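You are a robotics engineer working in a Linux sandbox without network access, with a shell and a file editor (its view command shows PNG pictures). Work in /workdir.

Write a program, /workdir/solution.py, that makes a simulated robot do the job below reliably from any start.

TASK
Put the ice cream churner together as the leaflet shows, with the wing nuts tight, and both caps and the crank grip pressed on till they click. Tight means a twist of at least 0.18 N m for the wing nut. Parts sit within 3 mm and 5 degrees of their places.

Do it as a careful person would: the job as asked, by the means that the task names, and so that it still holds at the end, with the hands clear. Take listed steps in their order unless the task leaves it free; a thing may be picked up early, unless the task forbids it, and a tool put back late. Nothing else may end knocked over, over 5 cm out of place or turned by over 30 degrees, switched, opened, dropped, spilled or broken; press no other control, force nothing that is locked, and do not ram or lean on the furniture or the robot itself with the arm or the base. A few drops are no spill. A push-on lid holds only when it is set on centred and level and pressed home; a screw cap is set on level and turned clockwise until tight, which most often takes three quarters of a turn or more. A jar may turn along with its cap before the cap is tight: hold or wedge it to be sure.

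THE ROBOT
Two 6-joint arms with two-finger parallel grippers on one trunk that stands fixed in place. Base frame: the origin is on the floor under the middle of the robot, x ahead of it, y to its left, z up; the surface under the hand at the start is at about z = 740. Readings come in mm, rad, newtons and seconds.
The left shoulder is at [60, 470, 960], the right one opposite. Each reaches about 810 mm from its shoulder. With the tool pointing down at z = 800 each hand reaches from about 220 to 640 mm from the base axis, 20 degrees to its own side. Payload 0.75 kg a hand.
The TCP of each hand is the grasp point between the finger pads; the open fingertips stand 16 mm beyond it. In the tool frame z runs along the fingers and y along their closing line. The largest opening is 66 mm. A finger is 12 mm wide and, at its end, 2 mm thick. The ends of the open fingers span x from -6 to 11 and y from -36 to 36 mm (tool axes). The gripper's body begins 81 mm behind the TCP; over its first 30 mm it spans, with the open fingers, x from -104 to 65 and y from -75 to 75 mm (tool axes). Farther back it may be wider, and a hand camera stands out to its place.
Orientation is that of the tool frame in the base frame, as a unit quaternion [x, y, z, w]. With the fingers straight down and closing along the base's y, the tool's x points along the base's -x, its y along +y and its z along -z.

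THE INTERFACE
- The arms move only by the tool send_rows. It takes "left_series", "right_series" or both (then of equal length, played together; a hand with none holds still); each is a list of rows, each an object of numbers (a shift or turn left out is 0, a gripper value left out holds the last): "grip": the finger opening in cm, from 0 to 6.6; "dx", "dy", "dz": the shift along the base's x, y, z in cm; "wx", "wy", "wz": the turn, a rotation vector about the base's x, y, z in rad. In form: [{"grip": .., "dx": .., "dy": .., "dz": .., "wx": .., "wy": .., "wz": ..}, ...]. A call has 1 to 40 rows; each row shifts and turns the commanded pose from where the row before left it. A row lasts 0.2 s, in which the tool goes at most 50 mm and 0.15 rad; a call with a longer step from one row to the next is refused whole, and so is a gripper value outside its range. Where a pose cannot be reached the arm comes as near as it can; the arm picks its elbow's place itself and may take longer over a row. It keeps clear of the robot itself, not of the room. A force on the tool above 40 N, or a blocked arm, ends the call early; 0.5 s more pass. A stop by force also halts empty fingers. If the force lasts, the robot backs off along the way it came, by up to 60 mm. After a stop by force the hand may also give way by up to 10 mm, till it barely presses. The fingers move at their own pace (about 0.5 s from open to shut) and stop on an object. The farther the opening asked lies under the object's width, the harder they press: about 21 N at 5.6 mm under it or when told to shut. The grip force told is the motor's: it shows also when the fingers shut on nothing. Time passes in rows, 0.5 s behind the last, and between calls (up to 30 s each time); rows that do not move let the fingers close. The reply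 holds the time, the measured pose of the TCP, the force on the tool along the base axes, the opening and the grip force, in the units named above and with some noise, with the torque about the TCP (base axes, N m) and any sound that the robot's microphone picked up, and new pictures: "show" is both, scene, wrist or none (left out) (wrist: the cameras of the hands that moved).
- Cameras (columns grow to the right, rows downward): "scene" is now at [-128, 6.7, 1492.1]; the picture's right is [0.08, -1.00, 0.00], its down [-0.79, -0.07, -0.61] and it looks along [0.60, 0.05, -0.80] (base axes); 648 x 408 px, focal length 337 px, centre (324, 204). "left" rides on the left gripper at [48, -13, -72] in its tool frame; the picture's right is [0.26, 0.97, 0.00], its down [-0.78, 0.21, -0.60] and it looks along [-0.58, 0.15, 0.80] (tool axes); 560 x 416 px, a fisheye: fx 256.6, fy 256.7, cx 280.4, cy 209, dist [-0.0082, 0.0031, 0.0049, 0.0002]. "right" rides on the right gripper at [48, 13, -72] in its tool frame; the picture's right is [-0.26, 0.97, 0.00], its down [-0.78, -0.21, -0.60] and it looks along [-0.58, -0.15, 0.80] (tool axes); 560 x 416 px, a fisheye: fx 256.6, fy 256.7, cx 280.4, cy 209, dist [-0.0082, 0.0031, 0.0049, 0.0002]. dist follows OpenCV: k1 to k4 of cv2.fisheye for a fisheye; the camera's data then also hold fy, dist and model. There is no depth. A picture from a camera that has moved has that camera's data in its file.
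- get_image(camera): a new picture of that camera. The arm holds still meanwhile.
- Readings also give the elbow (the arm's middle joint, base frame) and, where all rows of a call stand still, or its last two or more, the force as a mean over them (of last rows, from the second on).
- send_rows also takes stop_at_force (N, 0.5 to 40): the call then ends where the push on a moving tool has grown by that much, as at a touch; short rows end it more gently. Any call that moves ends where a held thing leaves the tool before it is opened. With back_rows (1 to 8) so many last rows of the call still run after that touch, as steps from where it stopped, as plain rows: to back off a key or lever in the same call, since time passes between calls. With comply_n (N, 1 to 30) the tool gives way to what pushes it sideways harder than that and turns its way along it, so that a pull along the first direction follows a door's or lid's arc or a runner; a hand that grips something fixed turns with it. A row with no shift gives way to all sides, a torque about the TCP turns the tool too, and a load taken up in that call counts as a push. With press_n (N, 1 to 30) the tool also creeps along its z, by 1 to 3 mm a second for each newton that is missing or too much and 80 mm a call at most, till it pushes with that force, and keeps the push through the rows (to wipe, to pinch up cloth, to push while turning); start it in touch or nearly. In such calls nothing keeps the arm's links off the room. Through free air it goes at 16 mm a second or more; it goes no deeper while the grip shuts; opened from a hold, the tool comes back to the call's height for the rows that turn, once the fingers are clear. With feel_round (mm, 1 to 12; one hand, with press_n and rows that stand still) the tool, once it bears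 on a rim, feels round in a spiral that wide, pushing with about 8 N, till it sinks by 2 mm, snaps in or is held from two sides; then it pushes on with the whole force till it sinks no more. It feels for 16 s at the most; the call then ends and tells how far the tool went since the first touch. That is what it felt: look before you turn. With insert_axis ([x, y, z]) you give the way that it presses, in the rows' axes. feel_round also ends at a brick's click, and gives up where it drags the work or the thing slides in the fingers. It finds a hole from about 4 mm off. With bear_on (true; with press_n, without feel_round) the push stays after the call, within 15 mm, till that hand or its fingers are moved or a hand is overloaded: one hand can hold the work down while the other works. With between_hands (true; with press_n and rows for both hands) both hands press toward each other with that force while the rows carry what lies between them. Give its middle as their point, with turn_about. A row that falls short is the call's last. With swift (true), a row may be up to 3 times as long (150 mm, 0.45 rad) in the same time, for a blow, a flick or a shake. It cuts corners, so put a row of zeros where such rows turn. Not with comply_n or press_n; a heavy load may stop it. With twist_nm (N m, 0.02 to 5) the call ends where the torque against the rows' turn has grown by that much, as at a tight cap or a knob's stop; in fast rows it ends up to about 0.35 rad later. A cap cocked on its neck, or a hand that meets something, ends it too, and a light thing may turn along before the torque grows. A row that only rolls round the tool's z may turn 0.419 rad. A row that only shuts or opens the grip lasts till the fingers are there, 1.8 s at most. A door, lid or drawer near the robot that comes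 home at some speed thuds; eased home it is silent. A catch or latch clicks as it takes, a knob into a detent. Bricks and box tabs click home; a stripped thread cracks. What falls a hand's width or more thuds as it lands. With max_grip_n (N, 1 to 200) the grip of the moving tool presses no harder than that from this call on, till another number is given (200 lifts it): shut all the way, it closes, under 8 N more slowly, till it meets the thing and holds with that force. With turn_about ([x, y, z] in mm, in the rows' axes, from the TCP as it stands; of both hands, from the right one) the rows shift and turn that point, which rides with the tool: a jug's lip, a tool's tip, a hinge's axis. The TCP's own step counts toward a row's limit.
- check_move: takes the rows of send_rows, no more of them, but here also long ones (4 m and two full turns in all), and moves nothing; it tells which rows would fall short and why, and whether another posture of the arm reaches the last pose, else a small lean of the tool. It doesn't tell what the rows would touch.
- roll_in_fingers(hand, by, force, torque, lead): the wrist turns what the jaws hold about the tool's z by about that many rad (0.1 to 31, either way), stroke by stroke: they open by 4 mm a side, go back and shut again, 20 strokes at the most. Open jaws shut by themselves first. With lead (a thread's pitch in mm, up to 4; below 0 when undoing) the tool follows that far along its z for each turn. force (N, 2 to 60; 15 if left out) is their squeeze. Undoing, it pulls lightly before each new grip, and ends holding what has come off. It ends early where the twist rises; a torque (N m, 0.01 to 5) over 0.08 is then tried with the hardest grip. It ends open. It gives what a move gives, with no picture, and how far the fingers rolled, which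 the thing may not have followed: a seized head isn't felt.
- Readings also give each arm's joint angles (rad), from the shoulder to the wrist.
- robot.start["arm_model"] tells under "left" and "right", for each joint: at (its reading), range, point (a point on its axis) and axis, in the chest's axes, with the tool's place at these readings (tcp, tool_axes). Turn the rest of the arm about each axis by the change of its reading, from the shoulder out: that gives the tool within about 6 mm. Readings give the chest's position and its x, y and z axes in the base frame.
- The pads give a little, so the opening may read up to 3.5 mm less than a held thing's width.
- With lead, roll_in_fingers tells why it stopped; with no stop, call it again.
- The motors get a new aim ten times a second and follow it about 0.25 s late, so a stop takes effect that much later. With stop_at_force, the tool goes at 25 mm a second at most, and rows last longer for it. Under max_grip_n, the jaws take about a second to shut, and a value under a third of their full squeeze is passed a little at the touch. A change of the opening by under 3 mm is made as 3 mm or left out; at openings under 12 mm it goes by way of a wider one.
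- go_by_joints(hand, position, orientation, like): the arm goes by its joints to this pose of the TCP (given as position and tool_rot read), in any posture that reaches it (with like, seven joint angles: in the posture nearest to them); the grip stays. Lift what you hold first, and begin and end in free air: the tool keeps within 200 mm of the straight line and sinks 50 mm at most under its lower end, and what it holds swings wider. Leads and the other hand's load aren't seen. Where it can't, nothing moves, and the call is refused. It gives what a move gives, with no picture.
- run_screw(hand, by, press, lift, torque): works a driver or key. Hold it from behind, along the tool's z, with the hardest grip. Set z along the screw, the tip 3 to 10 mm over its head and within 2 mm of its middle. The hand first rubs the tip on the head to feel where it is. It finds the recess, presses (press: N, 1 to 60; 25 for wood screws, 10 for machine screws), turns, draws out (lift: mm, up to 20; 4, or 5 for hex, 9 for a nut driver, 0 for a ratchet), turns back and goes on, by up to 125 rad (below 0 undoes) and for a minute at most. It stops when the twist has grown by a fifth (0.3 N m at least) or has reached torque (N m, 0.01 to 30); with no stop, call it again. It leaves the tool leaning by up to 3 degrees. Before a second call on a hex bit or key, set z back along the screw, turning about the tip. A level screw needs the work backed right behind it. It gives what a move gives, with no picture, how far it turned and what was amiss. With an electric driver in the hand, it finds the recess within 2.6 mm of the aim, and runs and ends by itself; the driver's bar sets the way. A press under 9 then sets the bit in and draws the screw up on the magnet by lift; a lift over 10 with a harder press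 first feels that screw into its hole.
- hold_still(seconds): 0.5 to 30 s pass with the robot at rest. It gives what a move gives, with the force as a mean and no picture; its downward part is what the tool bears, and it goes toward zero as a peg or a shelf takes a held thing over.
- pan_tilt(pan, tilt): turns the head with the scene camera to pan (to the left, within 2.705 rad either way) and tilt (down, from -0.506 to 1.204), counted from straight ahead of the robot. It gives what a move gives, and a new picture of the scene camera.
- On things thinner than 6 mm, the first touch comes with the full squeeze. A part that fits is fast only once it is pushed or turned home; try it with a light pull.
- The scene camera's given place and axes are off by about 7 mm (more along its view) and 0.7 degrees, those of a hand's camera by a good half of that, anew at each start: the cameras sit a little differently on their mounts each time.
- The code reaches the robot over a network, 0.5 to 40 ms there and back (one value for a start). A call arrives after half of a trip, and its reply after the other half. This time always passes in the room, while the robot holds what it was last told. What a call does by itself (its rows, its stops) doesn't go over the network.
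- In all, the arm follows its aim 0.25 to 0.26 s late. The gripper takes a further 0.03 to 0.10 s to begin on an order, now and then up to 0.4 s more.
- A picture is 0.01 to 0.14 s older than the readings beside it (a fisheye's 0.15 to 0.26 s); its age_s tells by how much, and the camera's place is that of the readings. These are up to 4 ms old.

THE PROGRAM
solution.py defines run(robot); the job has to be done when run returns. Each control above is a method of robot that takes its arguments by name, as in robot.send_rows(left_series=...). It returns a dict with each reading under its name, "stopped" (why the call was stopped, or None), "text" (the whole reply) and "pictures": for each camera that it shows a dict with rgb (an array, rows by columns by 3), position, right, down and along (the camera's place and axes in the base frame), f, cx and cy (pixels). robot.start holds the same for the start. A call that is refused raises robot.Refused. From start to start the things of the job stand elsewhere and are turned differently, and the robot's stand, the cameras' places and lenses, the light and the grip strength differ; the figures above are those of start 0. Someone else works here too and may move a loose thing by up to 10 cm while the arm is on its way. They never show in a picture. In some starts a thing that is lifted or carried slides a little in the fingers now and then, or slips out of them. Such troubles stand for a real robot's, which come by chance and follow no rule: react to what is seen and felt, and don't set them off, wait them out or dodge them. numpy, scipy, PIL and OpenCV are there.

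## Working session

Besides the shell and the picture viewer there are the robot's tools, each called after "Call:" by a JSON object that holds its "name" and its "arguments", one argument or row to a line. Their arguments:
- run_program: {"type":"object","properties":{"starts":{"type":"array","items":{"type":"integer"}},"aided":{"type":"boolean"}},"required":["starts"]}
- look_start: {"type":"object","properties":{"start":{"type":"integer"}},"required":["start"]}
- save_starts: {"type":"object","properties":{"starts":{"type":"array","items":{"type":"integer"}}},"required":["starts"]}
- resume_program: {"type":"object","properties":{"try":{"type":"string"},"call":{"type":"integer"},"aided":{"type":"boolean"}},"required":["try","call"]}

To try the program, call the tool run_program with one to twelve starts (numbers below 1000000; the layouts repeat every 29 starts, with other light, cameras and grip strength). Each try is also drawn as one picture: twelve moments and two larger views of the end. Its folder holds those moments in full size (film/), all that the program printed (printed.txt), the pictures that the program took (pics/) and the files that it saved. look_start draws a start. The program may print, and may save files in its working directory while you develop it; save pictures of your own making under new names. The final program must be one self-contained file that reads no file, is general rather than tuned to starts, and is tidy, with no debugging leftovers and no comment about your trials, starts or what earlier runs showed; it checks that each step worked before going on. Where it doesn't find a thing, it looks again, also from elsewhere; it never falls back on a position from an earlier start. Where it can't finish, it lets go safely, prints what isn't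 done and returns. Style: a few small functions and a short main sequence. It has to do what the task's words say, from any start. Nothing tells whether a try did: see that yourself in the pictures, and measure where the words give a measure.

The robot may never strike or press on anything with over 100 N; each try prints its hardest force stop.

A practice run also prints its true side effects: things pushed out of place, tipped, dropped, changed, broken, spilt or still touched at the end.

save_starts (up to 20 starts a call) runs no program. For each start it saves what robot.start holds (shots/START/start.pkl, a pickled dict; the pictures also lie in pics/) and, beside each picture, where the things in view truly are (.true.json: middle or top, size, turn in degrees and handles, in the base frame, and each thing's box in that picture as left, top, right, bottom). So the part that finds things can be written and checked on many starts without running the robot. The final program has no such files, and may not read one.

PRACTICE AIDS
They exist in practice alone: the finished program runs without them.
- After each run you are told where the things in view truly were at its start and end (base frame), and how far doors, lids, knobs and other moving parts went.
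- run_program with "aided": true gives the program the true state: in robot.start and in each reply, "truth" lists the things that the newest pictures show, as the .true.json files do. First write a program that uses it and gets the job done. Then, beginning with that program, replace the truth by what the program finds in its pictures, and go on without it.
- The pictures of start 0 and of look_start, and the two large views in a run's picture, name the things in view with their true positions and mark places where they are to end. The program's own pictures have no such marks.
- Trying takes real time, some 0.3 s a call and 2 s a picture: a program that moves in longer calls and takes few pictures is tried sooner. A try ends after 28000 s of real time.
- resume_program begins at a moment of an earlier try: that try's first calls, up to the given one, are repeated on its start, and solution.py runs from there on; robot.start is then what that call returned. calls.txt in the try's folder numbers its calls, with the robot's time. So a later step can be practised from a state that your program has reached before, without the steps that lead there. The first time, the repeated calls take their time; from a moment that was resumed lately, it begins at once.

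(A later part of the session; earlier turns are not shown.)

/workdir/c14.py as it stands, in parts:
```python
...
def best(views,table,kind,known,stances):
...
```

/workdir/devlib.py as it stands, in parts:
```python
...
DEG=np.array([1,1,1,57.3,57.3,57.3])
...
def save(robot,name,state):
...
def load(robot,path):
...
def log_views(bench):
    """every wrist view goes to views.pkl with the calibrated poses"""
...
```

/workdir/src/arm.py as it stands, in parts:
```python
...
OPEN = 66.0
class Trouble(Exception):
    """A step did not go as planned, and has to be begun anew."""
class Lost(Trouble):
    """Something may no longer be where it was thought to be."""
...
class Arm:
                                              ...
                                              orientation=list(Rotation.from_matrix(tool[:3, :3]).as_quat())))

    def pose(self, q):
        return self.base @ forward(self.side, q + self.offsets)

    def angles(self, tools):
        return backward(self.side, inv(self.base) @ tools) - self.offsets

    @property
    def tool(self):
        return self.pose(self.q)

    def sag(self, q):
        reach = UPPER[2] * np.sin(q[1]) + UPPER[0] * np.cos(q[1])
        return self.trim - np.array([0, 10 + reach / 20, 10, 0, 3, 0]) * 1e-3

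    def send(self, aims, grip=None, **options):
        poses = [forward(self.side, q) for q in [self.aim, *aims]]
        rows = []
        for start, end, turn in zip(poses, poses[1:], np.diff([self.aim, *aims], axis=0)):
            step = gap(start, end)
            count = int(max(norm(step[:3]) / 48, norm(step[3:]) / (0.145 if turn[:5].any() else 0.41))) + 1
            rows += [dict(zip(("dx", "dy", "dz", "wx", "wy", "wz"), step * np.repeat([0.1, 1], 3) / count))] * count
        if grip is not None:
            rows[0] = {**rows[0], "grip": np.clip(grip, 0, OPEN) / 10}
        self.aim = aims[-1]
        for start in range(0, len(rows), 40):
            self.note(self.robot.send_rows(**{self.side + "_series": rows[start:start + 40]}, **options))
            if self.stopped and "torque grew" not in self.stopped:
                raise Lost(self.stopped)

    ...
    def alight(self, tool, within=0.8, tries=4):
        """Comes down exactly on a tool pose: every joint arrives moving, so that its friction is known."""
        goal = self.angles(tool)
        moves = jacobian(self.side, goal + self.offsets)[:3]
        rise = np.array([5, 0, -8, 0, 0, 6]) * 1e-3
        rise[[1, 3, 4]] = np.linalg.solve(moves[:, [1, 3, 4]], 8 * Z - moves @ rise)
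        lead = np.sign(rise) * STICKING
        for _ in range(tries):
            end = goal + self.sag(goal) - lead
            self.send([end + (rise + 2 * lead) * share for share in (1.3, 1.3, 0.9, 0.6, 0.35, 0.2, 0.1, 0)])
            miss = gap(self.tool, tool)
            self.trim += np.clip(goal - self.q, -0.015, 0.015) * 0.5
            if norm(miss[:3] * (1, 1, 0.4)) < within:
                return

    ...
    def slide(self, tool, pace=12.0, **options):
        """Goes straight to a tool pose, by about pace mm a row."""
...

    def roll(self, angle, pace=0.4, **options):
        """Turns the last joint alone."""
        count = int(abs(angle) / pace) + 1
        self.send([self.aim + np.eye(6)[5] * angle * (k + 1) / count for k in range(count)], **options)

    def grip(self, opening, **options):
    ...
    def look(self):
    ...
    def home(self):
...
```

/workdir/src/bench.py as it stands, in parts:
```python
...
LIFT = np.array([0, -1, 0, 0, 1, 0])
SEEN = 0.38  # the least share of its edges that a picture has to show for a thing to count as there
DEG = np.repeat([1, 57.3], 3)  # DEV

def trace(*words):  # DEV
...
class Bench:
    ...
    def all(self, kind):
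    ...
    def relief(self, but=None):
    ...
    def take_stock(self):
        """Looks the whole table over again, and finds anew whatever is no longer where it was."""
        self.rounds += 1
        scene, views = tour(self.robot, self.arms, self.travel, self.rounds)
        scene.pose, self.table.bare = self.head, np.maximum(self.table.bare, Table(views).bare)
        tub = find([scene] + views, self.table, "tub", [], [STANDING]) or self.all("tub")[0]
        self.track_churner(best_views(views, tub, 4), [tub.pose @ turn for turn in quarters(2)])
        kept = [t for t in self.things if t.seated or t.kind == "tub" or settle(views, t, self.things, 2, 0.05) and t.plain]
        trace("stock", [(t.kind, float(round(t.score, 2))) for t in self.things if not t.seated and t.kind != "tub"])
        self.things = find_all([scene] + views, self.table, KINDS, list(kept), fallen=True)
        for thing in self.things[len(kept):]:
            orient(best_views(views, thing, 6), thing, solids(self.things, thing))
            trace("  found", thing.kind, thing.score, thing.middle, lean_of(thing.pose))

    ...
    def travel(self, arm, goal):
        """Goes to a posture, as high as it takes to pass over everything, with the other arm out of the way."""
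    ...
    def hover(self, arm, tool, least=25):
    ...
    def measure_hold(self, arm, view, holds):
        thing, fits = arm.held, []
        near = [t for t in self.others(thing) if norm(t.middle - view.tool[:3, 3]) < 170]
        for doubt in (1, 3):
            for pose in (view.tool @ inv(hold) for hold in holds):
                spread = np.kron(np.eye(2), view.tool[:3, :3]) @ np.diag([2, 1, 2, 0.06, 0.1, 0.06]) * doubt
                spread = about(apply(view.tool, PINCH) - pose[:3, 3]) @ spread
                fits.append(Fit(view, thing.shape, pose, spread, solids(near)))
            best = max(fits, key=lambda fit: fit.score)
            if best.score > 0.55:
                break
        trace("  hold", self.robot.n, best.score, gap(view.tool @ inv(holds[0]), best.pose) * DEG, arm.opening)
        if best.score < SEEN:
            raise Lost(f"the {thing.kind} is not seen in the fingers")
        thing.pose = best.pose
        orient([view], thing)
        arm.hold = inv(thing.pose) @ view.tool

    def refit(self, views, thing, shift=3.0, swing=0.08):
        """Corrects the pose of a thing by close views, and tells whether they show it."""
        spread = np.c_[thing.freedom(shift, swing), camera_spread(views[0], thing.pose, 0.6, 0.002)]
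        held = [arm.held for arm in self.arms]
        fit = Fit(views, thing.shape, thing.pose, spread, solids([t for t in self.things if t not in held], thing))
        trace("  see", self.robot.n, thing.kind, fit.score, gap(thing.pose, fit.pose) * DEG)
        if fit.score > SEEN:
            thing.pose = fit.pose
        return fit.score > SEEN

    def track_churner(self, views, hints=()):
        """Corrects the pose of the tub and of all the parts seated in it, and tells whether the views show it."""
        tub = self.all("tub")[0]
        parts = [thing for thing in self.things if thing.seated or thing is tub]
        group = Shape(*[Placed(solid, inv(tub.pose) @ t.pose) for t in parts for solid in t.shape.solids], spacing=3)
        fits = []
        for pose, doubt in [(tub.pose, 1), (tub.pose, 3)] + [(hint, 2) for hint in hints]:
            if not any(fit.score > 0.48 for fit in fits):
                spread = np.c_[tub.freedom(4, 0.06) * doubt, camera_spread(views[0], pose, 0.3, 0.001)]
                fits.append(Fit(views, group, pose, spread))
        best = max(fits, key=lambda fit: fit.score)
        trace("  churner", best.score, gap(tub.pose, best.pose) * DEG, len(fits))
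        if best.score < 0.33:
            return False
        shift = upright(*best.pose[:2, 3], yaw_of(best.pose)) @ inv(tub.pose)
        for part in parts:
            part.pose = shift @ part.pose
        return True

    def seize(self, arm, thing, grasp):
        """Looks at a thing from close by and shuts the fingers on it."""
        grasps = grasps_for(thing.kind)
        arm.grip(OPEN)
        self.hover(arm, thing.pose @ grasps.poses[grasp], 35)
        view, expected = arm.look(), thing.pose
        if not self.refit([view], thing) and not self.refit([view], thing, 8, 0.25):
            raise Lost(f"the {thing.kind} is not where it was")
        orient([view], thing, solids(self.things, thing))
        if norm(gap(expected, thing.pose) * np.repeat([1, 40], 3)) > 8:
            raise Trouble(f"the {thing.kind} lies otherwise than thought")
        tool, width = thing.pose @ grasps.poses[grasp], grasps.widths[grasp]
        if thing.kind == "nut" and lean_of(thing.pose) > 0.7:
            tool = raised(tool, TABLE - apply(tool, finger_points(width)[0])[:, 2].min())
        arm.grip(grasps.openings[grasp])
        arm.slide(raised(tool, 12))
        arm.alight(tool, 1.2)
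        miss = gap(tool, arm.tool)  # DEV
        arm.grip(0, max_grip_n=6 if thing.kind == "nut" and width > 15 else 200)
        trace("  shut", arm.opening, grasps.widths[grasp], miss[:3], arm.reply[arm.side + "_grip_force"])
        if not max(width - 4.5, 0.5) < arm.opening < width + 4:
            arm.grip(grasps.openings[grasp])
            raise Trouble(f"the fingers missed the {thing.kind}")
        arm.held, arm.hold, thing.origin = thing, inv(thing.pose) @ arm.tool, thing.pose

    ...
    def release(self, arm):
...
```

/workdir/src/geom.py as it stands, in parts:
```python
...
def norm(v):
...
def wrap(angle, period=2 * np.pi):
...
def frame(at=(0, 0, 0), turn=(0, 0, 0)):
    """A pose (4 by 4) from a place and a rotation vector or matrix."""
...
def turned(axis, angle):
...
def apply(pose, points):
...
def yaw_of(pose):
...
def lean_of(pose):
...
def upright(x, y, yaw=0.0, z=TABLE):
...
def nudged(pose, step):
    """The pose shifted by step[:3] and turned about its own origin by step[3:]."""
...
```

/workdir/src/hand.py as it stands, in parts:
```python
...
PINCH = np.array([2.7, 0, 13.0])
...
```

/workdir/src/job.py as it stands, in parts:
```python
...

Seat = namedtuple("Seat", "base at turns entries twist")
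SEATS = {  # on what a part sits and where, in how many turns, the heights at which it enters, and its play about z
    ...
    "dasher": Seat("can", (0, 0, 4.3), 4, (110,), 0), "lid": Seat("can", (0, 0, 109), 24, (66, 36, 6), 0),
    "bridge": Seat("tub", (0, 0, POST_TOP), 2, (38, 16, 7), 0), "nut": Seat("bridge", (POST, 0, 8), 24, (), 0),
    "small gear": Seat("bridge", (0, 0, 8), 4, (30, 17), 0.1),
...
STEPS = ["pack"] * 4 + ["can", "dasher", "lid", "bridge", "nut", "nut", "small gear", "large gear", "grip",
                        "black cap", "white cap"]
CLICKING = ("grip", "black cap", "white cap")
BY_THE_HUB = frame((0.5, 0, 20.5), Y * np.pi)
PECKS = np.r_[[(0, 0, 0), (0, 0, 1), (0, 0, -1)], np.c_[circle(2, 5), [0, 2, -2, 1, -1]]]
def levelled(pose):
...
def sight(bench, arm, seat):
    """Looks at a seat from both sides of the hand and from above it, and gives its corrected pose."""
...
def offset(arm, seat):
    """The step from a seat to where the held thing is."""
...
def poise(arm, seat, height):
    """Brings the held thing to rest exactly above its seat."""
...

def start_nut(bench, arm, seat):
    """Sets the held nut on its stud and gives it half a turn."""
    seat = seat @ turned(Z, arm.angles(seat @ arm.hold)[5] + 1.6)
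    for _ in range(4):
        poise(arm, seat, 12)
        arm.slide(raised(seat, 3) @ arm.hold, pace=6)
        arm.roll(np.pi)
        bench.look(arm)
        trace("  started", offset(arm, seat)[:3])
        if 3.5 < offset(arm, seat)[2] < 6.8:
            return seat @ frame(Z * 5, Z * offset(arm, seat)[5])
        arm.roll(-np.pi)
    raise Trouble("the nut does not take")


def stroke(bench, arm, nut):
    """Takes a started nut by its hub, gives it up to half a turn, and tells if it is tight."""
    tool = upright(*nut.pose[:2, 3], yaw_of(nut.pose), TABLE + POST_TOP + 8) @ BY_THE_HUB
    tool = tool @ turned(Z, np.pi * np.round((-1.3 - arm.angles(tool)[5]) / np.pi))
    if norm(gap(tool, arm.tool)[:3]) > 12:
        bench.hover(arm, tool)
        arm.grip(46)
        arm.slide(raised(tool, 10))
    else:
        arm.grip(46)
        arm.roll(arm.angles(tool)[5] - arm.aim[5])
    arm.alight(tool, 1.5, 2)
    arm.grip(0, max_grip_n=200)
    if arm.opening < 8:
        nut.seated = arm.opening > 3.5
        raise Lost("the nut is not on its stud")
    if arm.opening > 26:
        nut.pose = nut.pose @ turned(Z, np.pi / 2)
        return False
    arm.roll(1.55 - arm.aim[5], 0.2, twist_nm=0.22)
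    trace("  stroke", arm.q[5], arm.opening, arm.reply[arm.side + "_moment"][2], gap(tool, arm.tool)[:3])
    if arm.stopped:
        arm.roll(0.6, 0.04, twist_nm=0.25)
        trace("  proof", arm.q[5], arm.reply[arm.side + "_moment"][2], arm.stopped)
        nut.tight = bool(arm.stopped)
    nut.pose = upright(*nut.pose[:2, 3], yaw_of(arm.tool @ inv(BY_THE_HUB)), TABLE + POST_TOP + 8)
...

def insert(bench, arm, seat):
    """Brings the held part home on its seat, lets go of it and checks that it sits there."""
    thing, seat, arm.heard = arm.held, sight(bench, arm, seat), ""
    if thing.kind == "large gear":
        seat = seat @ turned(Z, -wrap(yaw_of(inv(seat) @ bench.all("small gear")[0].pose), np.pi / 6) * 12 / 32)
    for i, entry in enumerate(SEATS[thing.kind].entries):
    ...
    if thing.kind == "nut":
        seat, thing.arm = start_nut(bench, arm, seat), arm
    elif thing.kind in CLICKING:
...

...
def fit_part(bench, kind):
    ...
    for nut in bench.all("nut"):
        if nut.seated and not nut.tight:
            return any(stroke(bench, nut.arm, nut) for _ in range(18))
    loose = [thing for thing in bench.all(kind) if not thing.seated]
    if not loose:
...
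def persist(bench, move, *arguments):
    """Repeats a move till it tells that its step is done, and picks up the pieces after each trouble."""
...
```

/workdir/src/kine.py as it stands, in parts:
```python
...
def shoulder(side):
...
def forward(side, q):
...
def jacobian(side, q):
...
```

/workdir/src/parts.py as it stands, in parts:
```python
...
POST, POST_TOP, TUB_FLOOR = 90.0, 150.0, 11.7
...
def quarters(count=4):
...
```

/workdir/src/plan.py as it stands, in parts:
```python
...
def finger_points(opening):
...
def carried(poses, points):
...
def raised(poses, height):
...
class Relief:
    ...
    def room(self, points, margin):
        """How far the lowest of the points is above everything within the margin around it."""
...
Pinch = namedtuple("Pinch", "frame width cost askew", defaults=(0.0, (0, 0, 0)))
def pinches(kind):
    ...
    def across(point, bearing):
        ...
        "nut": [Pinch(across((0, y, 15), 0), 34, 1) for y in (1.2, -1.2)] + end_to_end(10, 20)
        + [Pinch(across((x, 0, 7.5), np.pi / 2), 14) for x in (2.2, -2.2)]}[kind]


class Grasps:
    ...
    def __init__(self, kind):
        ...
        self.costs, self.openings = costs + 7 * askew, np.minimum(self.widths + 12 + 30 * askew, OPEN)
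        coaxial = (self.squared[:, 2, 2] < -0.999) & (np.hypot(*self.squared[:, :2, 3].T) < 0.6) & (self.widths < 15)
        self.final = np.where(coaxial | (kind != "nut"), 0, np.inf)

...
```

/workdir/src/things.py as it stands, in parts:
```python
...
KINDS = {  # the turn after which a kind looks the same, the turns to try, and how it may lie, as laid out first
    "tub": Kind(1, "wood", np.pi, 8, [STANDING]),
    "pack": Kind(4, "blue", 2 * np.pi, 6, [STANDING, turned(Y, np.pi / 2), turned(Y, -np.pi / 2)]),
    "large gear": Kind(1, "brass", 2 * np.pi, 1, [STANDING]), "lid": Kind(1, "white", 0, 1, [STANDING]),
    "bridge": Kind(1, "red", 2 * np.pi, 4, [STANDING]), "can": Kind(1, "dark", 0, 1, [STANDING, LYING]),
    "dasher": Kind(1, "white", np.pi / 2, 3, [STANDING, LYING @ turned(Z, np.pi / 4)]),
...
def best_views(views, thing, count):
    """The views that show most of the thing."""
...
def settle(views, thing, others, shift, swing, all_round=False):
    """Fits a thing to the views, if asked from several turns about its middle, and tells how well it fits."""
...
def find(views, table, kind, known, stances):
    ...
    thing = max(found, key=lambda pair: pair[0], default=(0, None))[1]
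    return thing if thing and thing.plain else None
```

View /workdir/tmp/a.png

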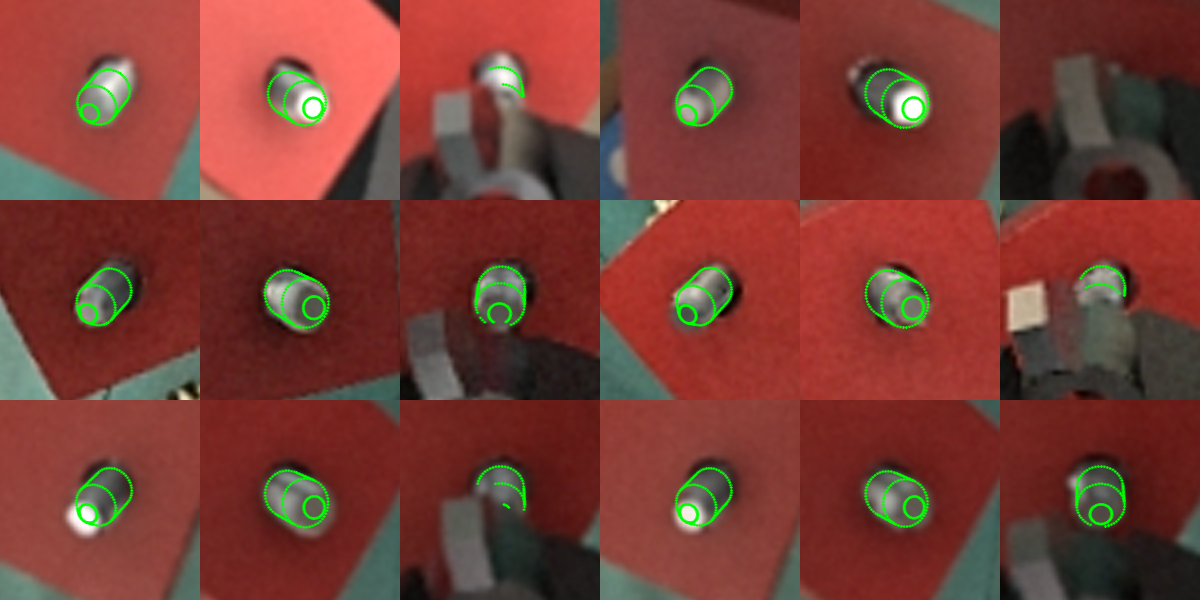

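```bash
cd /workdir && cp -r src tmp/src_037 && python3 - <<'E'
import re
def sub(path,old,new,count=1):
    s=open(path).read(); assert s.count(old)>=1,(path,old); open(path,'w').write(s.replace(old,new,count))
A='src/arm.py'
sub(A,'''        poses = [forward(self.side, q) for q in [self.aim, *aims]]
        rows = []
        for start, end, turn in zip(poses, poses[1:], np.diff([self.aim, *aims], axis=0)):
            step = gap(start, end)
            count = int(max(norm(step[:3]) / 48, norm(step[3:]) / (0.145 if turn[:5].any() else 0.41))) + 1
            rows += [dict(zip(("dx", "dy", "dz", "wx", "wy", "wz"), step * np.repeat([0.1, 1], 3) / count))] * count
''','''        rows = []
        for start, end in zip([self.aim, *aims], aims):
            pace = np.linalg.norm((jacobian(self.side, (start + end) / 2) @ (end - start)).reshape(2, 3), axis=1)
            count = int((pace / (40, 0.13 if (end - start)[:5].any() else 0.41)).max()) + 1
            poses = [forward(self.side, q) for q in np.linspace(start, end, count + 1)]
            rows += [dict(zip(("dx", "dy", "dz", "wx", "wy", "wz"), gap(a, b) * np.repeat([0.1, 1], 3)))
                     for a, b in zip(poses, poses[1:])]
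''')
sub(A,'''            miss = gap(self.tool, tool)
            self.trim +=''','''            miss = gap(self.tool, tool)
            if miss[2] < -4 and self.reply[self.side + "_wrist_force"][2] > 15:
                raise Lost("the hand is held up")
            self.trim +=''')
sub(A,'''    def roll(self, angle, pace=0.4, **options):
        """Turns the last joint alone."""
        count = int(abs(angle) / pace) + 1
        self.send([self.aim + np.eye(6)[5] * angle * (k + 1) / count for k in range(count)], **options)
''','''    def roll(self, angle, pivot, pace=0.125, **options):
        """Turns the last joint, while the first and the fifth keep a point of the upright tool in its place."""
        aims = self.aim + np.outer(np.linspace(0, angle, int(abs(angle) / pace) + 2), np.eye(6)[5])
        drift = np.array([apply(forward(self.side, q), pivot)[:2] for q in aims])
        aims[:, [0, 4]] -= (drift - drift[0]) @ np.linalg.inv(jacobian(self.side, self.aim)[:2, [0, 4]]).T
        self.send(list(aims[1:]), **options)
''')
T='src/things.py'
sub(T,'''    @property
    def plain(self):
        """Whether the pictures showed enough of its edges; small things fit more easily by chance."""
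        return self.score > (0.34 if np.ptp(self.shape.points) > 80 else 0.41)

    def freedom(self, shift, swing):
        """The spread of its pose as it lies on the table."""
        loose = {"bridge": 0.5, "nut": 0.3}.get(self.kind, 0)
        spins = KINDS[self.kind].period or lean_of(self.pose) > 0.5
        spread = np.diag([shift, shift, shift * loose, swing * loose, swing * loose, swing * bool(spins)])
''','''    @property
    def least(self):
        """The share of its edges that pictures have to show for it to count as there."""
        return {"tub": 0.28, "can": 0.28, "dasher": 0.34, "bridge": 0.34}.get(self.kind, 0.37)

    def freedom(self, shift, swing):
        """The spread of its pose as it lies on the table or sits in the churner."""
        loose = {"bridge": 0.5, "nut": 0.3}.get(self.kind, 0) * (not self.seated)
        spins = KINDS[self.kind].period or lean_of(self.pose) > 0.5
        spread = np.diag([shift, shift, shift * loose, swing * loose, swing * loose, swing * bool(spins)])
        if self.kind == "bridge" and self.seated:
            spread[3:, 3] = 0.06 * self.pose[:3, 0]
''')
sub(T,'return thing if thing and thing.plain else None','return thing if thing and thing.score > thing.least + 0.03 else None')
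P='src/plan.py'
sub(P,'''
        + [Pinch(across((x, 0, 7.5), np.pi / 2), 14) for x in (2.2, -2.2)]}[kind]''','''
        + [Pinch(across(Z * 7.5, np.pi / 2), 14)]}[kind]''')
sub(P,'''        coaxial = (self.squared[:, 2, 2] < -0.999) & (np.hypot(*self.squared[:, :2, 3].T) < 0.6) & (self.widths < 15)
        self.final = np.where(coaxial | (kind != "nut"), 0, np.inf)''','''        self.askew, by_the_hub = askew, (self.squared[:, 2, 2] < -0.999) & (self.widths < 15)
        self.final = np.where(by_the_hub | (kind != "nut"), 0, np.inf)''')
B='src/bench.py'
sub(B,'''SEEN = 0.38  # the least share of its edges that a picture has to show for a thing to count as there
''','')
sub(B,'''        self.track_churner(best_views(views, tub, 4), [tub.pose @ turn for turn in quarters(2)])
        kept = [t for t in self.things if t.seated or t.kind == "tub" or settle(views, t, self.things, 2, 0.05) and t.plain]
''','''        turn = wrap(yaw_of(tub.pose) - yaw_of(self.all("tub")[0].pose), np.pi)
        self.track_churner(best_views(views, tub, 4), upright(*tub.pose[:2, 3], yaw_of(self.all("tub")[0].pose) + turn))
        kept = [t for t in self.things
                if t.seated or t.kind == "tub" or settle(views, t, self.things, 2, 0.05) > t.least + 0.03]
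''')
sub(B,'if best.score < SEEN:','if best.score < thing.least:')
sub(B,'''        if fit.score > SEEN:
            thing.pose = fit.pose
        return fit.score > SEEN
''','''        if fit.score > thing.least:
            thing.pose = fit.pose
        return fit.score > thing.least
''')
sub(B,'def track_churner(self, views, hints=()):','def track_churner(self, views, *hints):')
sub(B,'if best.score < 0.33:','if best.score < 0.25:')
sub(B,'''        arm.grip(grasps.openings[grasp])
        arm.slide(raised(tool, 12))
        arm.alight(tool, 1.2)
''','''        opening = min(grasps.openings[grasp] + 8, OPEN)
        if self.relief().room(carried(tool, finger_points(opening)[0]), 3) < -0.5:
            opening = grasps.openings[grasp]
        arm.grip(opening)
        arm.alight(raised(tool, 24), 2, 2)
        arm.slide(raised(tool, 10))
        arm.alight(tool, 1.2)
''')
sub(B,'''        if not max(width - 4.5, 0.5) < arm.opening < width + 4:
            arm.grip(grasps.openings[grasp])''','''        if not max(width - 4.5, 0.5) < arm.opening < width + 4 + 20 * grasps.askew[grasp]:
            arm.grip(opening)''')
J='src/job.py'
sub(J,'''"nut": Seat("bridge", (POST, 0, 8), 24, (), 0),''','''"nut": Seat("tub", (POST, 0, NUT_SEAT), 4, (), 0),''')
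sub(J,'''Seat = namedtuple(''','''NUT_SEAT, NUT_REST = POST_TOP + 8, 5.7  # the height of a tight nut, and how much higher a loose one rests on its stud
Seat = namedtuple(''')
sub(J,'BY_THE_HUB = frame((0.5, 0, 20.5), Y * np.pi)','BY_THE_HUB = frame((PINCH[0], 0, 20.5), Y * np.pi)')
s=open(J).read()
a=s.index('def start_nut'); b=s.index('def insert')
s=s[:a]+'''def start_nut(bench, arm, seat):
    """Sets the held nut on its stud and turns it till it has taken the thread."""
    for peck in PECKS[[0, 0, 3]]:
        if lean_of(arm.hold @ inv(BY_THE_HUB)) > 0.1 or arm.hold[2, 3] > BY_THE_HUB[2, 3] + 4:
            raise Trouble("the nut has slid in the fingers")
        poise(arm, nudged(seat, np.r_[peck[:2], 0, 0, 0, 0]), 12)
        arm.slide(raised(seat, 3) @ arm.hold, pace=6)
        hold, axis = arm.hold, inv(arm.hold)[:3, 3]
        arm.roll(4.5, axis, twist_nm=0.3)
        bench.look(arm, *[turned(Z, -lag) @ hold for lag in (0.25, 0.5)])
        trace("  started", offset(arm, seat) * DEG, lean_of(arm.held.pose) * 57.3, arm.stopped)
        if 2 < offset(arm, seat)[2] < NUT_REST + 1.7:
            return seat @ frame(Z * (NUT_REST - 0.6), Z * yaw_of(inv(seat) @ arm.held.pose))
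        arm.slide(raised(arm.tool, 3))
        arm.roll(-2.8 - arm.aim[5], axis, twist_nm=0.15)
        arm.slide(raised(arm.tool, 8))
        bench.look(arm, hold)
    raise Trouble("the nut does not take")


def hub_grasp(arm, nut):
    """The tool pose that takes a nut on its stud by the hub, with half a turn left for the wrist."""
    tool = upright(*nut.pose[:2, 3], yaw_of(nut.pose), TABLE + NUT_SEAT) @ BY_THE_HUB
    return tool @ turned(Z, np.pi * np.round((-1.4 - arm.angles(tool)[5]) / np.pi))


def stroke(bench, arm, nut):
    """Looks how a nut stands on its stud, gives it up to half a turn, and tells if it is tight."""
    axis = inv(BY_THE_HUB)[:3, 3]
    arm.grip(46)
    arm.roll(arm.angles(hub_grasp(arm, nut))[5] - arm.aim[5], axis)
    view = arm.look()
    bench.track_churner([view])
    if not bench.refit([view], nut, 1.2, 0.3):
        nut.seated = False
        raise Lost("the nut is not on its stud")
    arm.alight(hub_grasp(arm, nut), 1.5, 3)
    arm.grip(0, max_grip_n=200)
    trace("  hub", arm.opening, gap(hub_grasp(arm, nut), arm.tool) * DEG)
    if not 9 < arm.opening < 20:
        raise Trouble("the fingers missed the nut")
    start = arm.q[5]
    arm.roll(1.6 - arm.aim[5], axis, twist_nm=0.22)
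    trace("  stroke", start, arm.q[5], arm.opening, arm.reply[arm.side + "_moment"][2], nut.pose[2, 3] - TABLE - NUT_SEAT)
    if arm.stopped:
        arm.roll(0.8, axis, 0.04, twist_nm=0.25)
        trace("  proof", arm.q[5], arm.reply[arm.side + "_moment"][2], arm.stopped)
        nut.tight = bool(arm.stopped)
    turn = arm.q[5] - start - 0.2
    nut.pose = upright(*nut.pose[:2, 3], yaw_of(nut.pose) - turn, max(nut.pose[2, 3] - turn / 6.3, TABLE + NUT_SEAT))
    return nut.tight


def tighten(bench, nut):
    """Screws a started nut down with the nearer hand, and tells if it is tight."""
    arm = min(bench.arms, key=lambda arm: norm(shoulder(arm.side) - nut.middle))
    bench.hover(arm, hub_grasp(arm, nut))
    arm.slide(raised(hub_grasp(arm, nut), 12))
    any(stroke(bench, arm, nut) for _ in range(18))
    bench.release(arm)
    bridge = bench.all("bridge")[0]
    bridge.pose = levelled(bridge.pose)
    bench.track_churner([arm.look()])
    return nut.tight


'''+s[b:]
open(J,'w').write(s)
sub(J,'''    thing, seat, arm.heard = arm.held, sight(bench, arm, seat), ""
''','''    if arm.held.kind == "nut":
        seat = seat @ turned(Z, arm.angles(seat @ arm.hold)[5] + 2.4)
    thing, seat, arm.heard = arm.held, sight(bench, arm, seat), ""
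''')
sub(J,'seat, thing.arm = start_nut(bench, arm, seat), arm','seat = start_nut(bench, arm, seat)')
sub(J,'''        if nut.seated and not nut.tight:
            return any(stroke(bench, nut.arm, nut) for _ in range(18))
''','''        if nut.pose[2, 3] > TABLE + NUT_SEAT - 2 and not nut.tight:
            nut.seated = True
            return tighten(bench, nut)
''')
E
grep -n "plain\|SEEN" src/*.py *.py | grep -v "^c[0-9]" | head
cat > solution.py <<'E'
import sys; sys.path.insert(0,'/workdir')
from devlib import *
def run(robot): dev_resume(robot,'037_start2/s7')
E
cat >> devlib.py <<'E'
def dev_resume(robot,path,troubles=7,upto=15):
    """the rest of the job from a saved state"""
    import job
    r,bench=load(robot,path); log_views(bench); count=[0]
    def say(*a,**k):
        print(*a,'@',r.n,flush=True)
        if a and str(a[0]).startswith('Trying') and 'otherwise' not in a[0]:
            count[0]+=1
            if count[0]>troubles: raise SystemExit
    job.print=say
    name=path.split('/')[1]; done=int(name[1:])+1 if name[1:] else 0
    try:
        if not name[1:]: job.persist(bench,job.place_tub)
        for i in range(done,upto):
            if not job.persist(bench,job.fit_part,job.STEPS[i]): print('FAILED',job.STEPS[i]); break
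            save(r,f's{i}',bench)
        for arm in bench.arms: bench.travel(arm,arm.home())
    except SystemExit: print('GAVE UP (dev limit)')
E
```

```text
src/things.py:96:def unexplained(view, table, things):
src/things.py:115:    masks = [unexplained(view, table, known) for view in views]
src/tune.py:16:    plain = [View(view.picture, camera_mount(arm.side)) for view in views]
src/tune.py:18:    fit = Fit(plain, fingers(OPEN), np.eye(4), camera_spread(plain[0], np.eye(4), 4, 0.007), knuckles)
devlib.py:42:    plain=Arm.look
devlib.py:44:        v=plain(arm)
```

Call:
{"name": "resume_program", "arguments": {
  "try": "037_start2",
  "call": 432
}}

```text
start 2: the program ran to its end; ended at 2010 s after 353 calls; force stops 1, the hardest at 40 N; side effects: none; picture: runs/038_start2/film.png
truly, at the start (base frame, mm): churn tub middle [547.0, 116.0, 823.0], turned 19.0 degrees; cold pack middle [562.0, 582.0, 789.0], turned 172.0 degrees; cold pack middle [611.0, 423.0, 789.0], turned -52.0 degrees; cold pack middle [542.0, 318.0, 789.0], turned 104.0 degrees; cold pack middle [698.0, 319.0, 789.0], turned -98.0 degrees; churn can middle [455.0, 523.0, 797.0], turned 147.0 degrees; churn dasher middle [340.0, 195.0, 826.0], turned 167.0 degrees; churn lid middle [366.0, 335.0, 753.0], turned -100.0 degrees; churn bridge middle [592.0, -180.0, 773.0], turned 84.0 degrees; small gear middle [322.0, -21.0, 750.0], turned 109.0 degrees; large gear middle [472.0, -283.0, 754.0], turned -176.0 degrees; wing nut middle [365.0, -402.0, 746.0], turned 56.0 degrees; wing nut middle [355.0, -155.0, 746.0], turned -162.0 degrees; white shaft cap middle [299.0, -337.0, 748.0], turned -116.0 degrees; black axle cap middle [340.0, 92.0, 748.0],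 turned -74.0 degrees; wooden crank grip middle [441.0, -150.0, 749.0], turned 93.0 degrees
truly, at the end (base frame, mm): churn tub middle [382.0, -54.0, 823.0], turned -60.0 degrees; cold pack middle [395.0, -5.0, 801.0], turned 76.0 degrees; cold pack middle [331.0, -44.0, 801.0], turned 168.0 degrees; cold pack middle [432.0, -69.0, 801.0], turned -16.0 degrees; cold pack middle [370.0, -105.0, 801.0], turned -102.0 degrees; churn can middle [381.0, -54.0, 809.0], turned 154.0 degrees; churn dasher middle [382.0, -54.0, 842.0], turned -149.0 degrees; churn lid middle [381.0, -54.0, 873.0], turned 114.0 degrees; churn bridge middle [405.0, -42.0, 908.0], turned 120.0 degrees; small gear middle [467.0, -403.0, 750.0], turned -32.0 degrees; large gear middle [472.0, -283.0, 754.0], turned -176.0 degrees; wing nut middle [336.0, 24.0, 908.0], turned 44.0 degrees; wing nut middle [427.0, -132.0, 907.0], turned 76.0 degrees; white shaft cap middle [299.0, -337.0, 748.0], turned -116.0 degrees; black axle cap middle [340.0, 92.0, 748.0], turned -74.0 degrees; wooden crank grip middle [569.0, -392.0, 763.0], turned -105.0 degrees
0.04  0.05  0.24 -0.    0.01 -0.03] 1
  see 647 nut 0.63 [  0.12  -0.1    0.34   0.03   0.01 -10.96]
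  hub 13.3 [-0.6  -0.65 -1.21 -0.09  0.05 -0.07]
  stroke -1.57 1.59 13.1 0.13 4.94
  churner 0.52 [-0.66  0.47  0.13 -0.    0.01 -0.34] 1
  see 653 nut 0.71 [-0.03 -0.21 -0.04  0.02 -0.01 -4.26]
  hub 13.6 [-0.95  0.19 -2.37 -0.11  0.19  0.05]
  stroke -1.66 1.59 13.6 0.09 4.38
  churner 0.46 [  2.79  20.49   0.24  -0.     0.01 -16.79] 2
  see 659 nut 0.69 [ -0.78  -0.63  -0.11  -0.01  -0.   -11.25]
  hub 2.3 [ 2.51 -3.23 -0.63 -0.35  0.16 -0.38]
Trying again: the fingers missed the nut. @ 661
  churner 0.37 [-1.35  3.32  0.18 -0.   -0.01  0.26] 2
  see 670 nut 0.47 [-1.16  1.43  0.04  0.02  0.02 -1.82]
  hub 13.6 [-0.44 -0.04 -1.16  0.51  0.07 -0.11]
  stroke -0.17 1.59 13.6 0.14 3.53
  churner 0.38 [-0.33  0.2   0.03 -0.01  0.    0.87] 2
  see 676 nut 0.46 [  1.68   1.55   0.94   0.04  -0.04 -12.68]
  hub 12.9 [-0.62 -0.35  1.32 -0.58  0.02 -0.11]
  stroke -1.55 1.58 12.7 0.1 3.82
  churner 0.41 [-0.21 -1.24  0.09 -0.01  0.01 -0.02] 2
  see 682 nut 0.49 [-0.03 -0.39  0.4  -0.01  0.    4.17]
  hub 13.6 [-1.17 -1.31 -0.05  0.01  0.09  0.12]
  stroke -1.83 1.59 13.6 0.1 2.95
  churner 0.37 [ 1.87  1.08  0.05 -0.01 -0.01 -1.6 ] 2
  see 688 nut 0.42 [ -0.73   0.55   0.67   0.03  -0.01 -10.88]
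  hub 13.3 [-0.8  -0.52 -3.15  0.29  0.03 -0.06]
  stroke -1.53 1.59 13.1 0.12 1.53
  churner 0.35 [ 0.83 -2.66  0.04 -0.    0.01 -4.47] 2
  see 694 nut 0.39 [-4.45  0.2  -0.37 -0.02  0.05  1.99]
  hub 13.3 [ 0.43  0.55 -0.28 -0.03 -0.09  0.01]
  stroke -1.69 1.59 13.1 0.2 -2.42
  churner 0.32 [ 2.5   2.57  0.01  0.   -0.   -6.33] 2
  see 700 nut 0.39 [-4.13  2.81 -0.12  0.03  0.05 -7.32]
  hub 13.1 [ 0.83 -0.43  0.29 -0.25 -0.22  0.05]
  stroke -1.5 1.59 12.9 0.06 -6.25
  churner 0.39 [-2.71 10.84 -0.    0.   -0.01 -6.53] 2
  see 706 nut 0.4 [-0.   -3.05 -0.47 -0.05  0.03  7.34]
  hub 2.3 [ 1.37 -0.15 -0.95 -0.14 -0.04 -0.07]
Trying again: the fingers missed the nut. @ 708
Trying again: no nut is to be seen. @ 711
  churner 0.37 [ 7.42 -2.65 -0.43  0.02  0.02  2.47] 3
stock [('large gear', 0.64), ('small gear', 0.65), ('grip', 0.61), ('white cap', 0.54), ('black cap', 0.51), ('rest', 0.64)]
Trying again: no nut is to be seen. @ 748
  churner 0.38 [ 4.11 -3.95  0.25 -0.02 -0.02  0.23] 3
stock [('large gear', 0.64), ('small gear', 0.61), ('grip', 0.59), ('white cap', 0.56), ('black cap', 0.56), ('rest', 0.58)]
Trying again: no nut is to be seen. @ 785
GAVE UP (dev limit)
```

```bash
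cd /workdir && cut -c1-170 runs/038_start2/printed.txt | head -230
```

```text
carry 432 nut right 0.71 [ 363.82 -246.13  750.93]
  see 435 nut 0.74 [ 0.8   0.71 -0.27 -0.03 -0.59  0.51]
  shut 12.7 14 [0.41 0.34 0.62] 25.1
  hold 444 0.73 [-0.36 -0.57 -0.31 -0.34  0.35 -0.36] 12.7
  hold 447 0.71 [ 0.03 -0.09  0.08 -0.3   0.3   0.03] 12.7
  hold 449 0.64 [ 0.16 -0.1   0.2  -0.08 -0.24  0.18] 12.7
  hold 451 0.69 [-0.14  0.09 -0.14  0.15  0.18  0.08] 12.7
  churner 0.46 [-0.72 -0.04  0.15  0.01  0.04  0.05] 2
  see 451 tub 0.54 [-0.34  0.29  0.6   0.07  0.21 -0.08]
  over 12 [-1.7   0.   12.36 -0.02 -0.04  0.18]
  hold 458 0.72 [-0.2   0.55 -0.44  0.5   1.4   1.81] 12.4
  started [  1.7   -1.22   4.95   0.76   0.25 103.7 ] 0.69 None
  churner 0.52 [ 0.87 -2.07 -0.22  0.   -0.01  0.41] 2
  see 462 nut 0.75 [ 0.72  0.05  0.25 -0.01  0.02 -0.51]
  churner 0.45 [ 1.17  2.78  0.04  0.01  0.01 -1.54] 2
  see 468 nut 0.71 [ 0.35 -0.39  0.21  0.   -0.    1.58]
  hub 13.3 [-0.12  0.06  0.02 -0.08  0.08 -0.  ]
  stroke -1.06 1.59 13.1 0.11 5.88
  churner 0.47 [-1.51 -1.01  0.07  0.01  0.01  0.75] 2
  see 475 nut 0.74 [ 0.58 -0.41 -0.35 -0.01 -0.02 -8.87]
  hub 13.6 [ 0.73 -1.03 -1.53 -0.13  0.16  0.31]
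  stroke -1.61 1.59 13.6 0.13 5.14
  churner 0.44 [ 0.71 -0.41  0.02  0.01 -0.01 -0.44] 2
  see 481 nut 0.65 [ -0.03  -0.09   0.14   0.    -0.   -12.02]
  hub 13.1 [-0.17 -0.55  0.12  0.09  0.03 -0.33]
  stroke -1.53 1.59 13.1 0.13 4.81
  churner 0.5 [ 0.51 -1.57  0.11  0.02  0.02  0.22] 1
  see 488 nut 0.67 [  0.14   0.06  -0.04  -0.    -0.   -11.55]
  hub 13.6 [-0.13 -0.44 -0.92 -0.02  0.22  0.22]
  stroke -1.56 1.59 13.6 0.09 4.31
  churner 0.46 [-0.07 -0.91  0.14  0.03  0.01 -0.33] 2
  see 494 nut 0.67 [  0.08  -0.1    0.22  -0.02  -0.   -12.86]
  hub 22.3 [-1.18 -1.61 -2.38 -0.32  0.14  0.02]
Trying again: the fingers missed the nut. @ 496
  churner 0.49 [ 1.82  0.76 -0.    0.   -0.02  0.33] 1
  see 504 nut 0.71 [-0.19  0.25 -0.09  0.01  0.    0.13]
  hub 12.7 [ 1.02 -0.3   0.65  0.36 -0.14 -0.11]
  stroke -1.53 1.59 12.4 0.08 3.97
  churner 0.49 [ 1.33 -1.95  0.03  0.02 -0.    0.99] 1
  see 511 nut 0.74 [-0.04 -0.17 -0.18 -0.01 -0.01 -8.14]
  hub 23.0 [-0.13 -1.88 -2.56 -0.31  0.37  0.33]
Trying again: the fingers missed the nut. @ 513
  churner 0.51 [ 1.29  0.74  0.03  0.01 -0.01  1.01] 1
  see 521 nut 0.71 [-0.13  0.13 -0.16  0.01 -0.02  0.25]
  hub 13.6 [-0.1  -1.4  -1.33 -0.18  0.05  0.13]
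  stroke -1.64 1.59 13.6 0.1 3.16
  churner 0.4 [-0.17 -1.01  0.02  0.01 -0.01 -0.58] 2
  see 527 nut 0.65 [  0.12  -0.05   0.07  -0.01  -0.   -12.07]
  hub 0.0 [  7.57 -12.16  -2.59  -0.67   0.25  -1.4 ]
Trying again: the fingers missed the nut. @ 530
  churner 0.43 [ 3.29  2.97  0.13  0.02 -0.    3.73] 2
  see 538 nut 0.43 [-0.21 -0.06  0.03  0.    0.01 -2.25]
  hub 12.9 [ 0.37  0.29 -0.23  0.27 -0.2   0.03]
  stroke -1.56 1.59 12.9 0.1 2.78
  churner 0.44 [ 0.78 -1.05 -0.1   0.01 -0.01  0.24] 2
  see 544 nut 0.7 [  0.12   0.07   0.02  -0.01  -0.01 -24.02]
  hub 13.3 [ 0.09 -0.43 -1.52 -0.06  0.21  0.03]
  stroke -1.33 1.59 13.3 0.13 2.33
  churner 0.46 [ 0.08 -0.36 -0.01  0.01  0.   -0.52] 2
  see 550 nut 0.65 [  0.11   0.03  -0.03  -0.    -0.02 -11.14]
  hub 12.4 [-0.23 -0.26 -0.26  0.05 -0.    0.05]
  stroke -1.56 1.59 12.2 0.11 1.86
  churner 0.43 [ 0.89 -0.97 -0.05  0.   -0.01  0.39] 2
  see 556 nut 0.69 [-0.05  0.05  0.08  0.02 -0.01 -0.16]
  hub 12.7 [ 0.37 -0.09  0.83  0.06 -0.02 -0.28]
  stroke -1.74 1.59 12.7 0.11 1.47
  churner 0.5 [-0.26  0.18 -0.06  0.    0.   -0.05] 1
  see 563 nut 0.66 [  0.17  -0.15   0.08  -0.    -0.01 -11.28]
  hub 12.4 [ 0.5   0.01 -1.16 -0.04 -0.01  0.12]
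  stroke -1.57 1.59 12.2 0.1 1.05
  churner 0.51 [ 1.   -1.61 -0.08 -0.   -0.    0.58] 1
  see 569 nut 0.69 [-0.02  0.04  0.09  0.01 -0.01 -7.89]
  hub 12.7 [-0.11 -0.43 -0.5   0.07  0.22  0.14]
  stroke -1.62 -0.54 12.7 -0.12 0.67
  proof -0.47 -0.1 stopped in row 4 (right hand): the torque grew by the amount asked; the commanded pose is now the measured one
  churner 0.51 [ 1.04 -0.95 -0.08  0.01 -0.01 -0.12] 1
saved s8 call 577
carry 577 nut right 8.62 [ 371.46 -399.79  746.17]
  see 581 nut 0.79 [ 1.28 -0.32  0.58  0.75  1.01 -1.84]
  shut 33.4 34 [-0.28 -0.44  0.35] 6.5
  hold 591 0.81 [-0.38  0.29 -0.42  1.12 -0.2   0.67] 33.1
  hold 593 0.76 [-0.36 -1.01 -0.37  0.04  1.44 -2.54] 33.1
  see 600 nut 0.73 [-1.01  1.01  0.46 -0.46 -0.08  1.83]
carry 600 nut right 0.34 [ 380.14 -392.84  750.46]
  see 603 nut 0.66 [-0.01  0.8   0.47  0.31  0.96  0.26]
  shut 12.4 14 [-0.28 -0.12  0.84] 24.7
  hold 610 0.72 [ 0.39 -0.38 -1.25 -0.25 -0.74  0.27] 12.4
  hold 613 0.71 [ 0.25 -0.06  0.53 -0.35 -0.06 -0.13] 12.4
  hold 615 0.75 [-0.09 -0.07 -0.15 -0.13  0.06  0.18] 12.4
  hold 617 0.77 [-0.04 -0.01  0.12 -0.02  0.36 -0.13] 12.4
  churner 0.51 [-1.12 -0.67  0.31  0.04 -0.01  0.68] 1
  see 617 tub 0.66 [-0.1   0.39  0.98 -0.02 -0.05 -0.14]
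  over 12 [ 0.01  0.24 14.16  0.35 -0.26  0.21]
  hold 624 0.72 [-0.53  0.46 -0.83 -0.28  2.72 10.05] 12.2
  started [  0.87   0.19   4.82   0.35   0.3  112.37] 0.39 None
  churner 0.57 [ 0.68 -1.03 -0.01 -0.   -0.01 -0.68] 1
  see 628 nut 0.71 [-0.42  0.25  0.44 -0.02  0.01  0.84]
  churner 0.45 [-0.54  2.09  0.28  0.02 -0.02  0.16] 2
  see 634 nut 0.67 [-0.03 -1.02  0.14 -0.   -0.   -0.16]
  hub 13.1 [ 1.26 -0.18  0.17  0.19  0.19 -0.05]
  stroke -1.23 1.59 12.9 0.1 5.74
  churner 0.48 [-1.05 -0.97  0.17  0.    0.01 -0.25] 2
  see 641 nut 0.71 [ 0.31 -0.22 -0.18  0.02 -0.01  2.23]
  hub 13.6 [ 0.13 -0.13  0.87  0.06  0.09  0.04]
  stroke -1.77 1.59 13.6 0.09 5.13
  churner 0.49 [-0.04  0.05  0.24 -0.    0.01 -0.03] 1
  see 647 nut 0.63 [  0.12  -0.1    0.34   0.03   0.01 -10.96]
  hub 13.3 [-0.6  -0.65 -1.21 -0.09  0.05 -0.07]
  stroke -1.57 1.59 13.1 0.13 4.94
  churner 0.52 [-0.66  0.47  0.13 -0.    0.01 -0.34] 1
  see 653 nut 0.71 [-0.03 -0.21 -0.04  0.02 -0.01 -4.26]
  hub 13.6 [-0.95  0.19 -2.37 -0.11  0.19  0.05]
  stroke -1.66 1.59 13.6 0.09 4.38
  churner 0.46 [  2.79  20.49   0.24  -0.     0.01 -16.79] 2
  see 659 nut 0.69 [ -0.78  -0.63  -0.11  -0.01  -0.   -11.25]
  hub 2.3 [ 2.51 -3.23 -0.63 -0.35  0.16 -0.38]
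Trying again: the fingers missed the nut. @ 661
  churner 0.37 [-1.35  3.32  0.18 -0.   -0.01  0.26] 2
  see 670 nut 0.47 [-1.16  1.43  0.04  0.02  0.02 -1.82]
  hub 13.6 [-0.44 -0.04 -1.16  0.51  0.07 -0.11]
  stroke -0.17 1.59 13.6 0.14 3.53
  churner 0.38 [-0.33  0.2   0.03 -0.01  0.    0.87] 2
  see 676 nut 0.46 [  1.68   1.55   0.94   0.04  -0.04 -12.68]
  hub 12.9 [-0.62 -0.35  1.32 -0.58  0.02 -0.11]
  stroke -1.55 1.58 12.7 0.1 3.82
  churner 0.41 [-0.21 -1.24  0.09 -0.01  0.01 -0.02] 2
  see 682 nut 0.49 [-0.03 -0.39  0.4  -0.01  0.    4.17]
  hub 13.6 [-1.17 -1.31 -0.05  0.01  0.09  0.12]
  stroke -1.83 1.59 13.6 0.1 2.95
  churner 0.37 [ 1.87  1.08  0.05 -0.01 -0.01 -1.6 ] 2
  see 688 nut 0.42 [ -0.73   0.55   0.67   0.03  -0.01 -10.88]
  hub 13.3 [-0.8  -0.52 -3.15  0.29  0.03 -0.06]
  stroke -1.53 1.59 13.1 0.12 1.53
  churner 0.35 [ 0.83 -2.66  0.04 -0.    0.01 -4.47] 2
  see 694 nut 0.39 [-4.45  0.2  -0.37 -0.02  0.05  1.99]
  hub 13.3 [ 0.43  0.55 -0.28 -0.03 -0.09  0.01]
  stroke -1.69 1.59 13.1 0.2 -2.42
  churner 0.32 [ 2.5   2.57  0.01  0.   -0.   -6.33] 2
  see 700 nut 0.39 [-4.13  2.81 -0.12  0.03  0.05 -7.32]
  hub 13.1 [ 0.83 -0.43  0.29 -0.25 -0.22  0.05]
  stroke -1.5 1.59 12.9 0.06 -6.25
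  churner 0.39 [-2.71 10.84 -0.    0.   -0.01 -6.53] 2
  see 706 nut 0.4 [-0.   -3.05 -0.47 -0.05  0.03  7.34]
  hub 2.3 [ 1.37 -0.15 -0.95 -0.14 -0.04 -0.07]
Trying again: the fingers missed the nut. @ 708
Trying again: no nut is to be seen. @ 711
  churner 0.37 [ 7.42 -2.65 -0.43  0.02  0.02  2.47] 3
stock [('large gear', 0.64), ('small gear', 0.65), ('grip', 0.61), ('white cap', 0.54), ('black cap', 0.51), ('rest', 0.64)]
Trying again: no nut is to be seen. @ 748
  churner 0.38 [ 4.11 -3.95  0.25 -0.02 -0.02  0.23] 3
stock [('large gear', 0.64), ('small gear', 0.61), ('grip', 0.59), ('white cap', 0.56), ('black cap', 0.56), ('rest', 0.58)]
Trying again: no nut is to be seen. @ 785
GAVE UP (dev limit)
```

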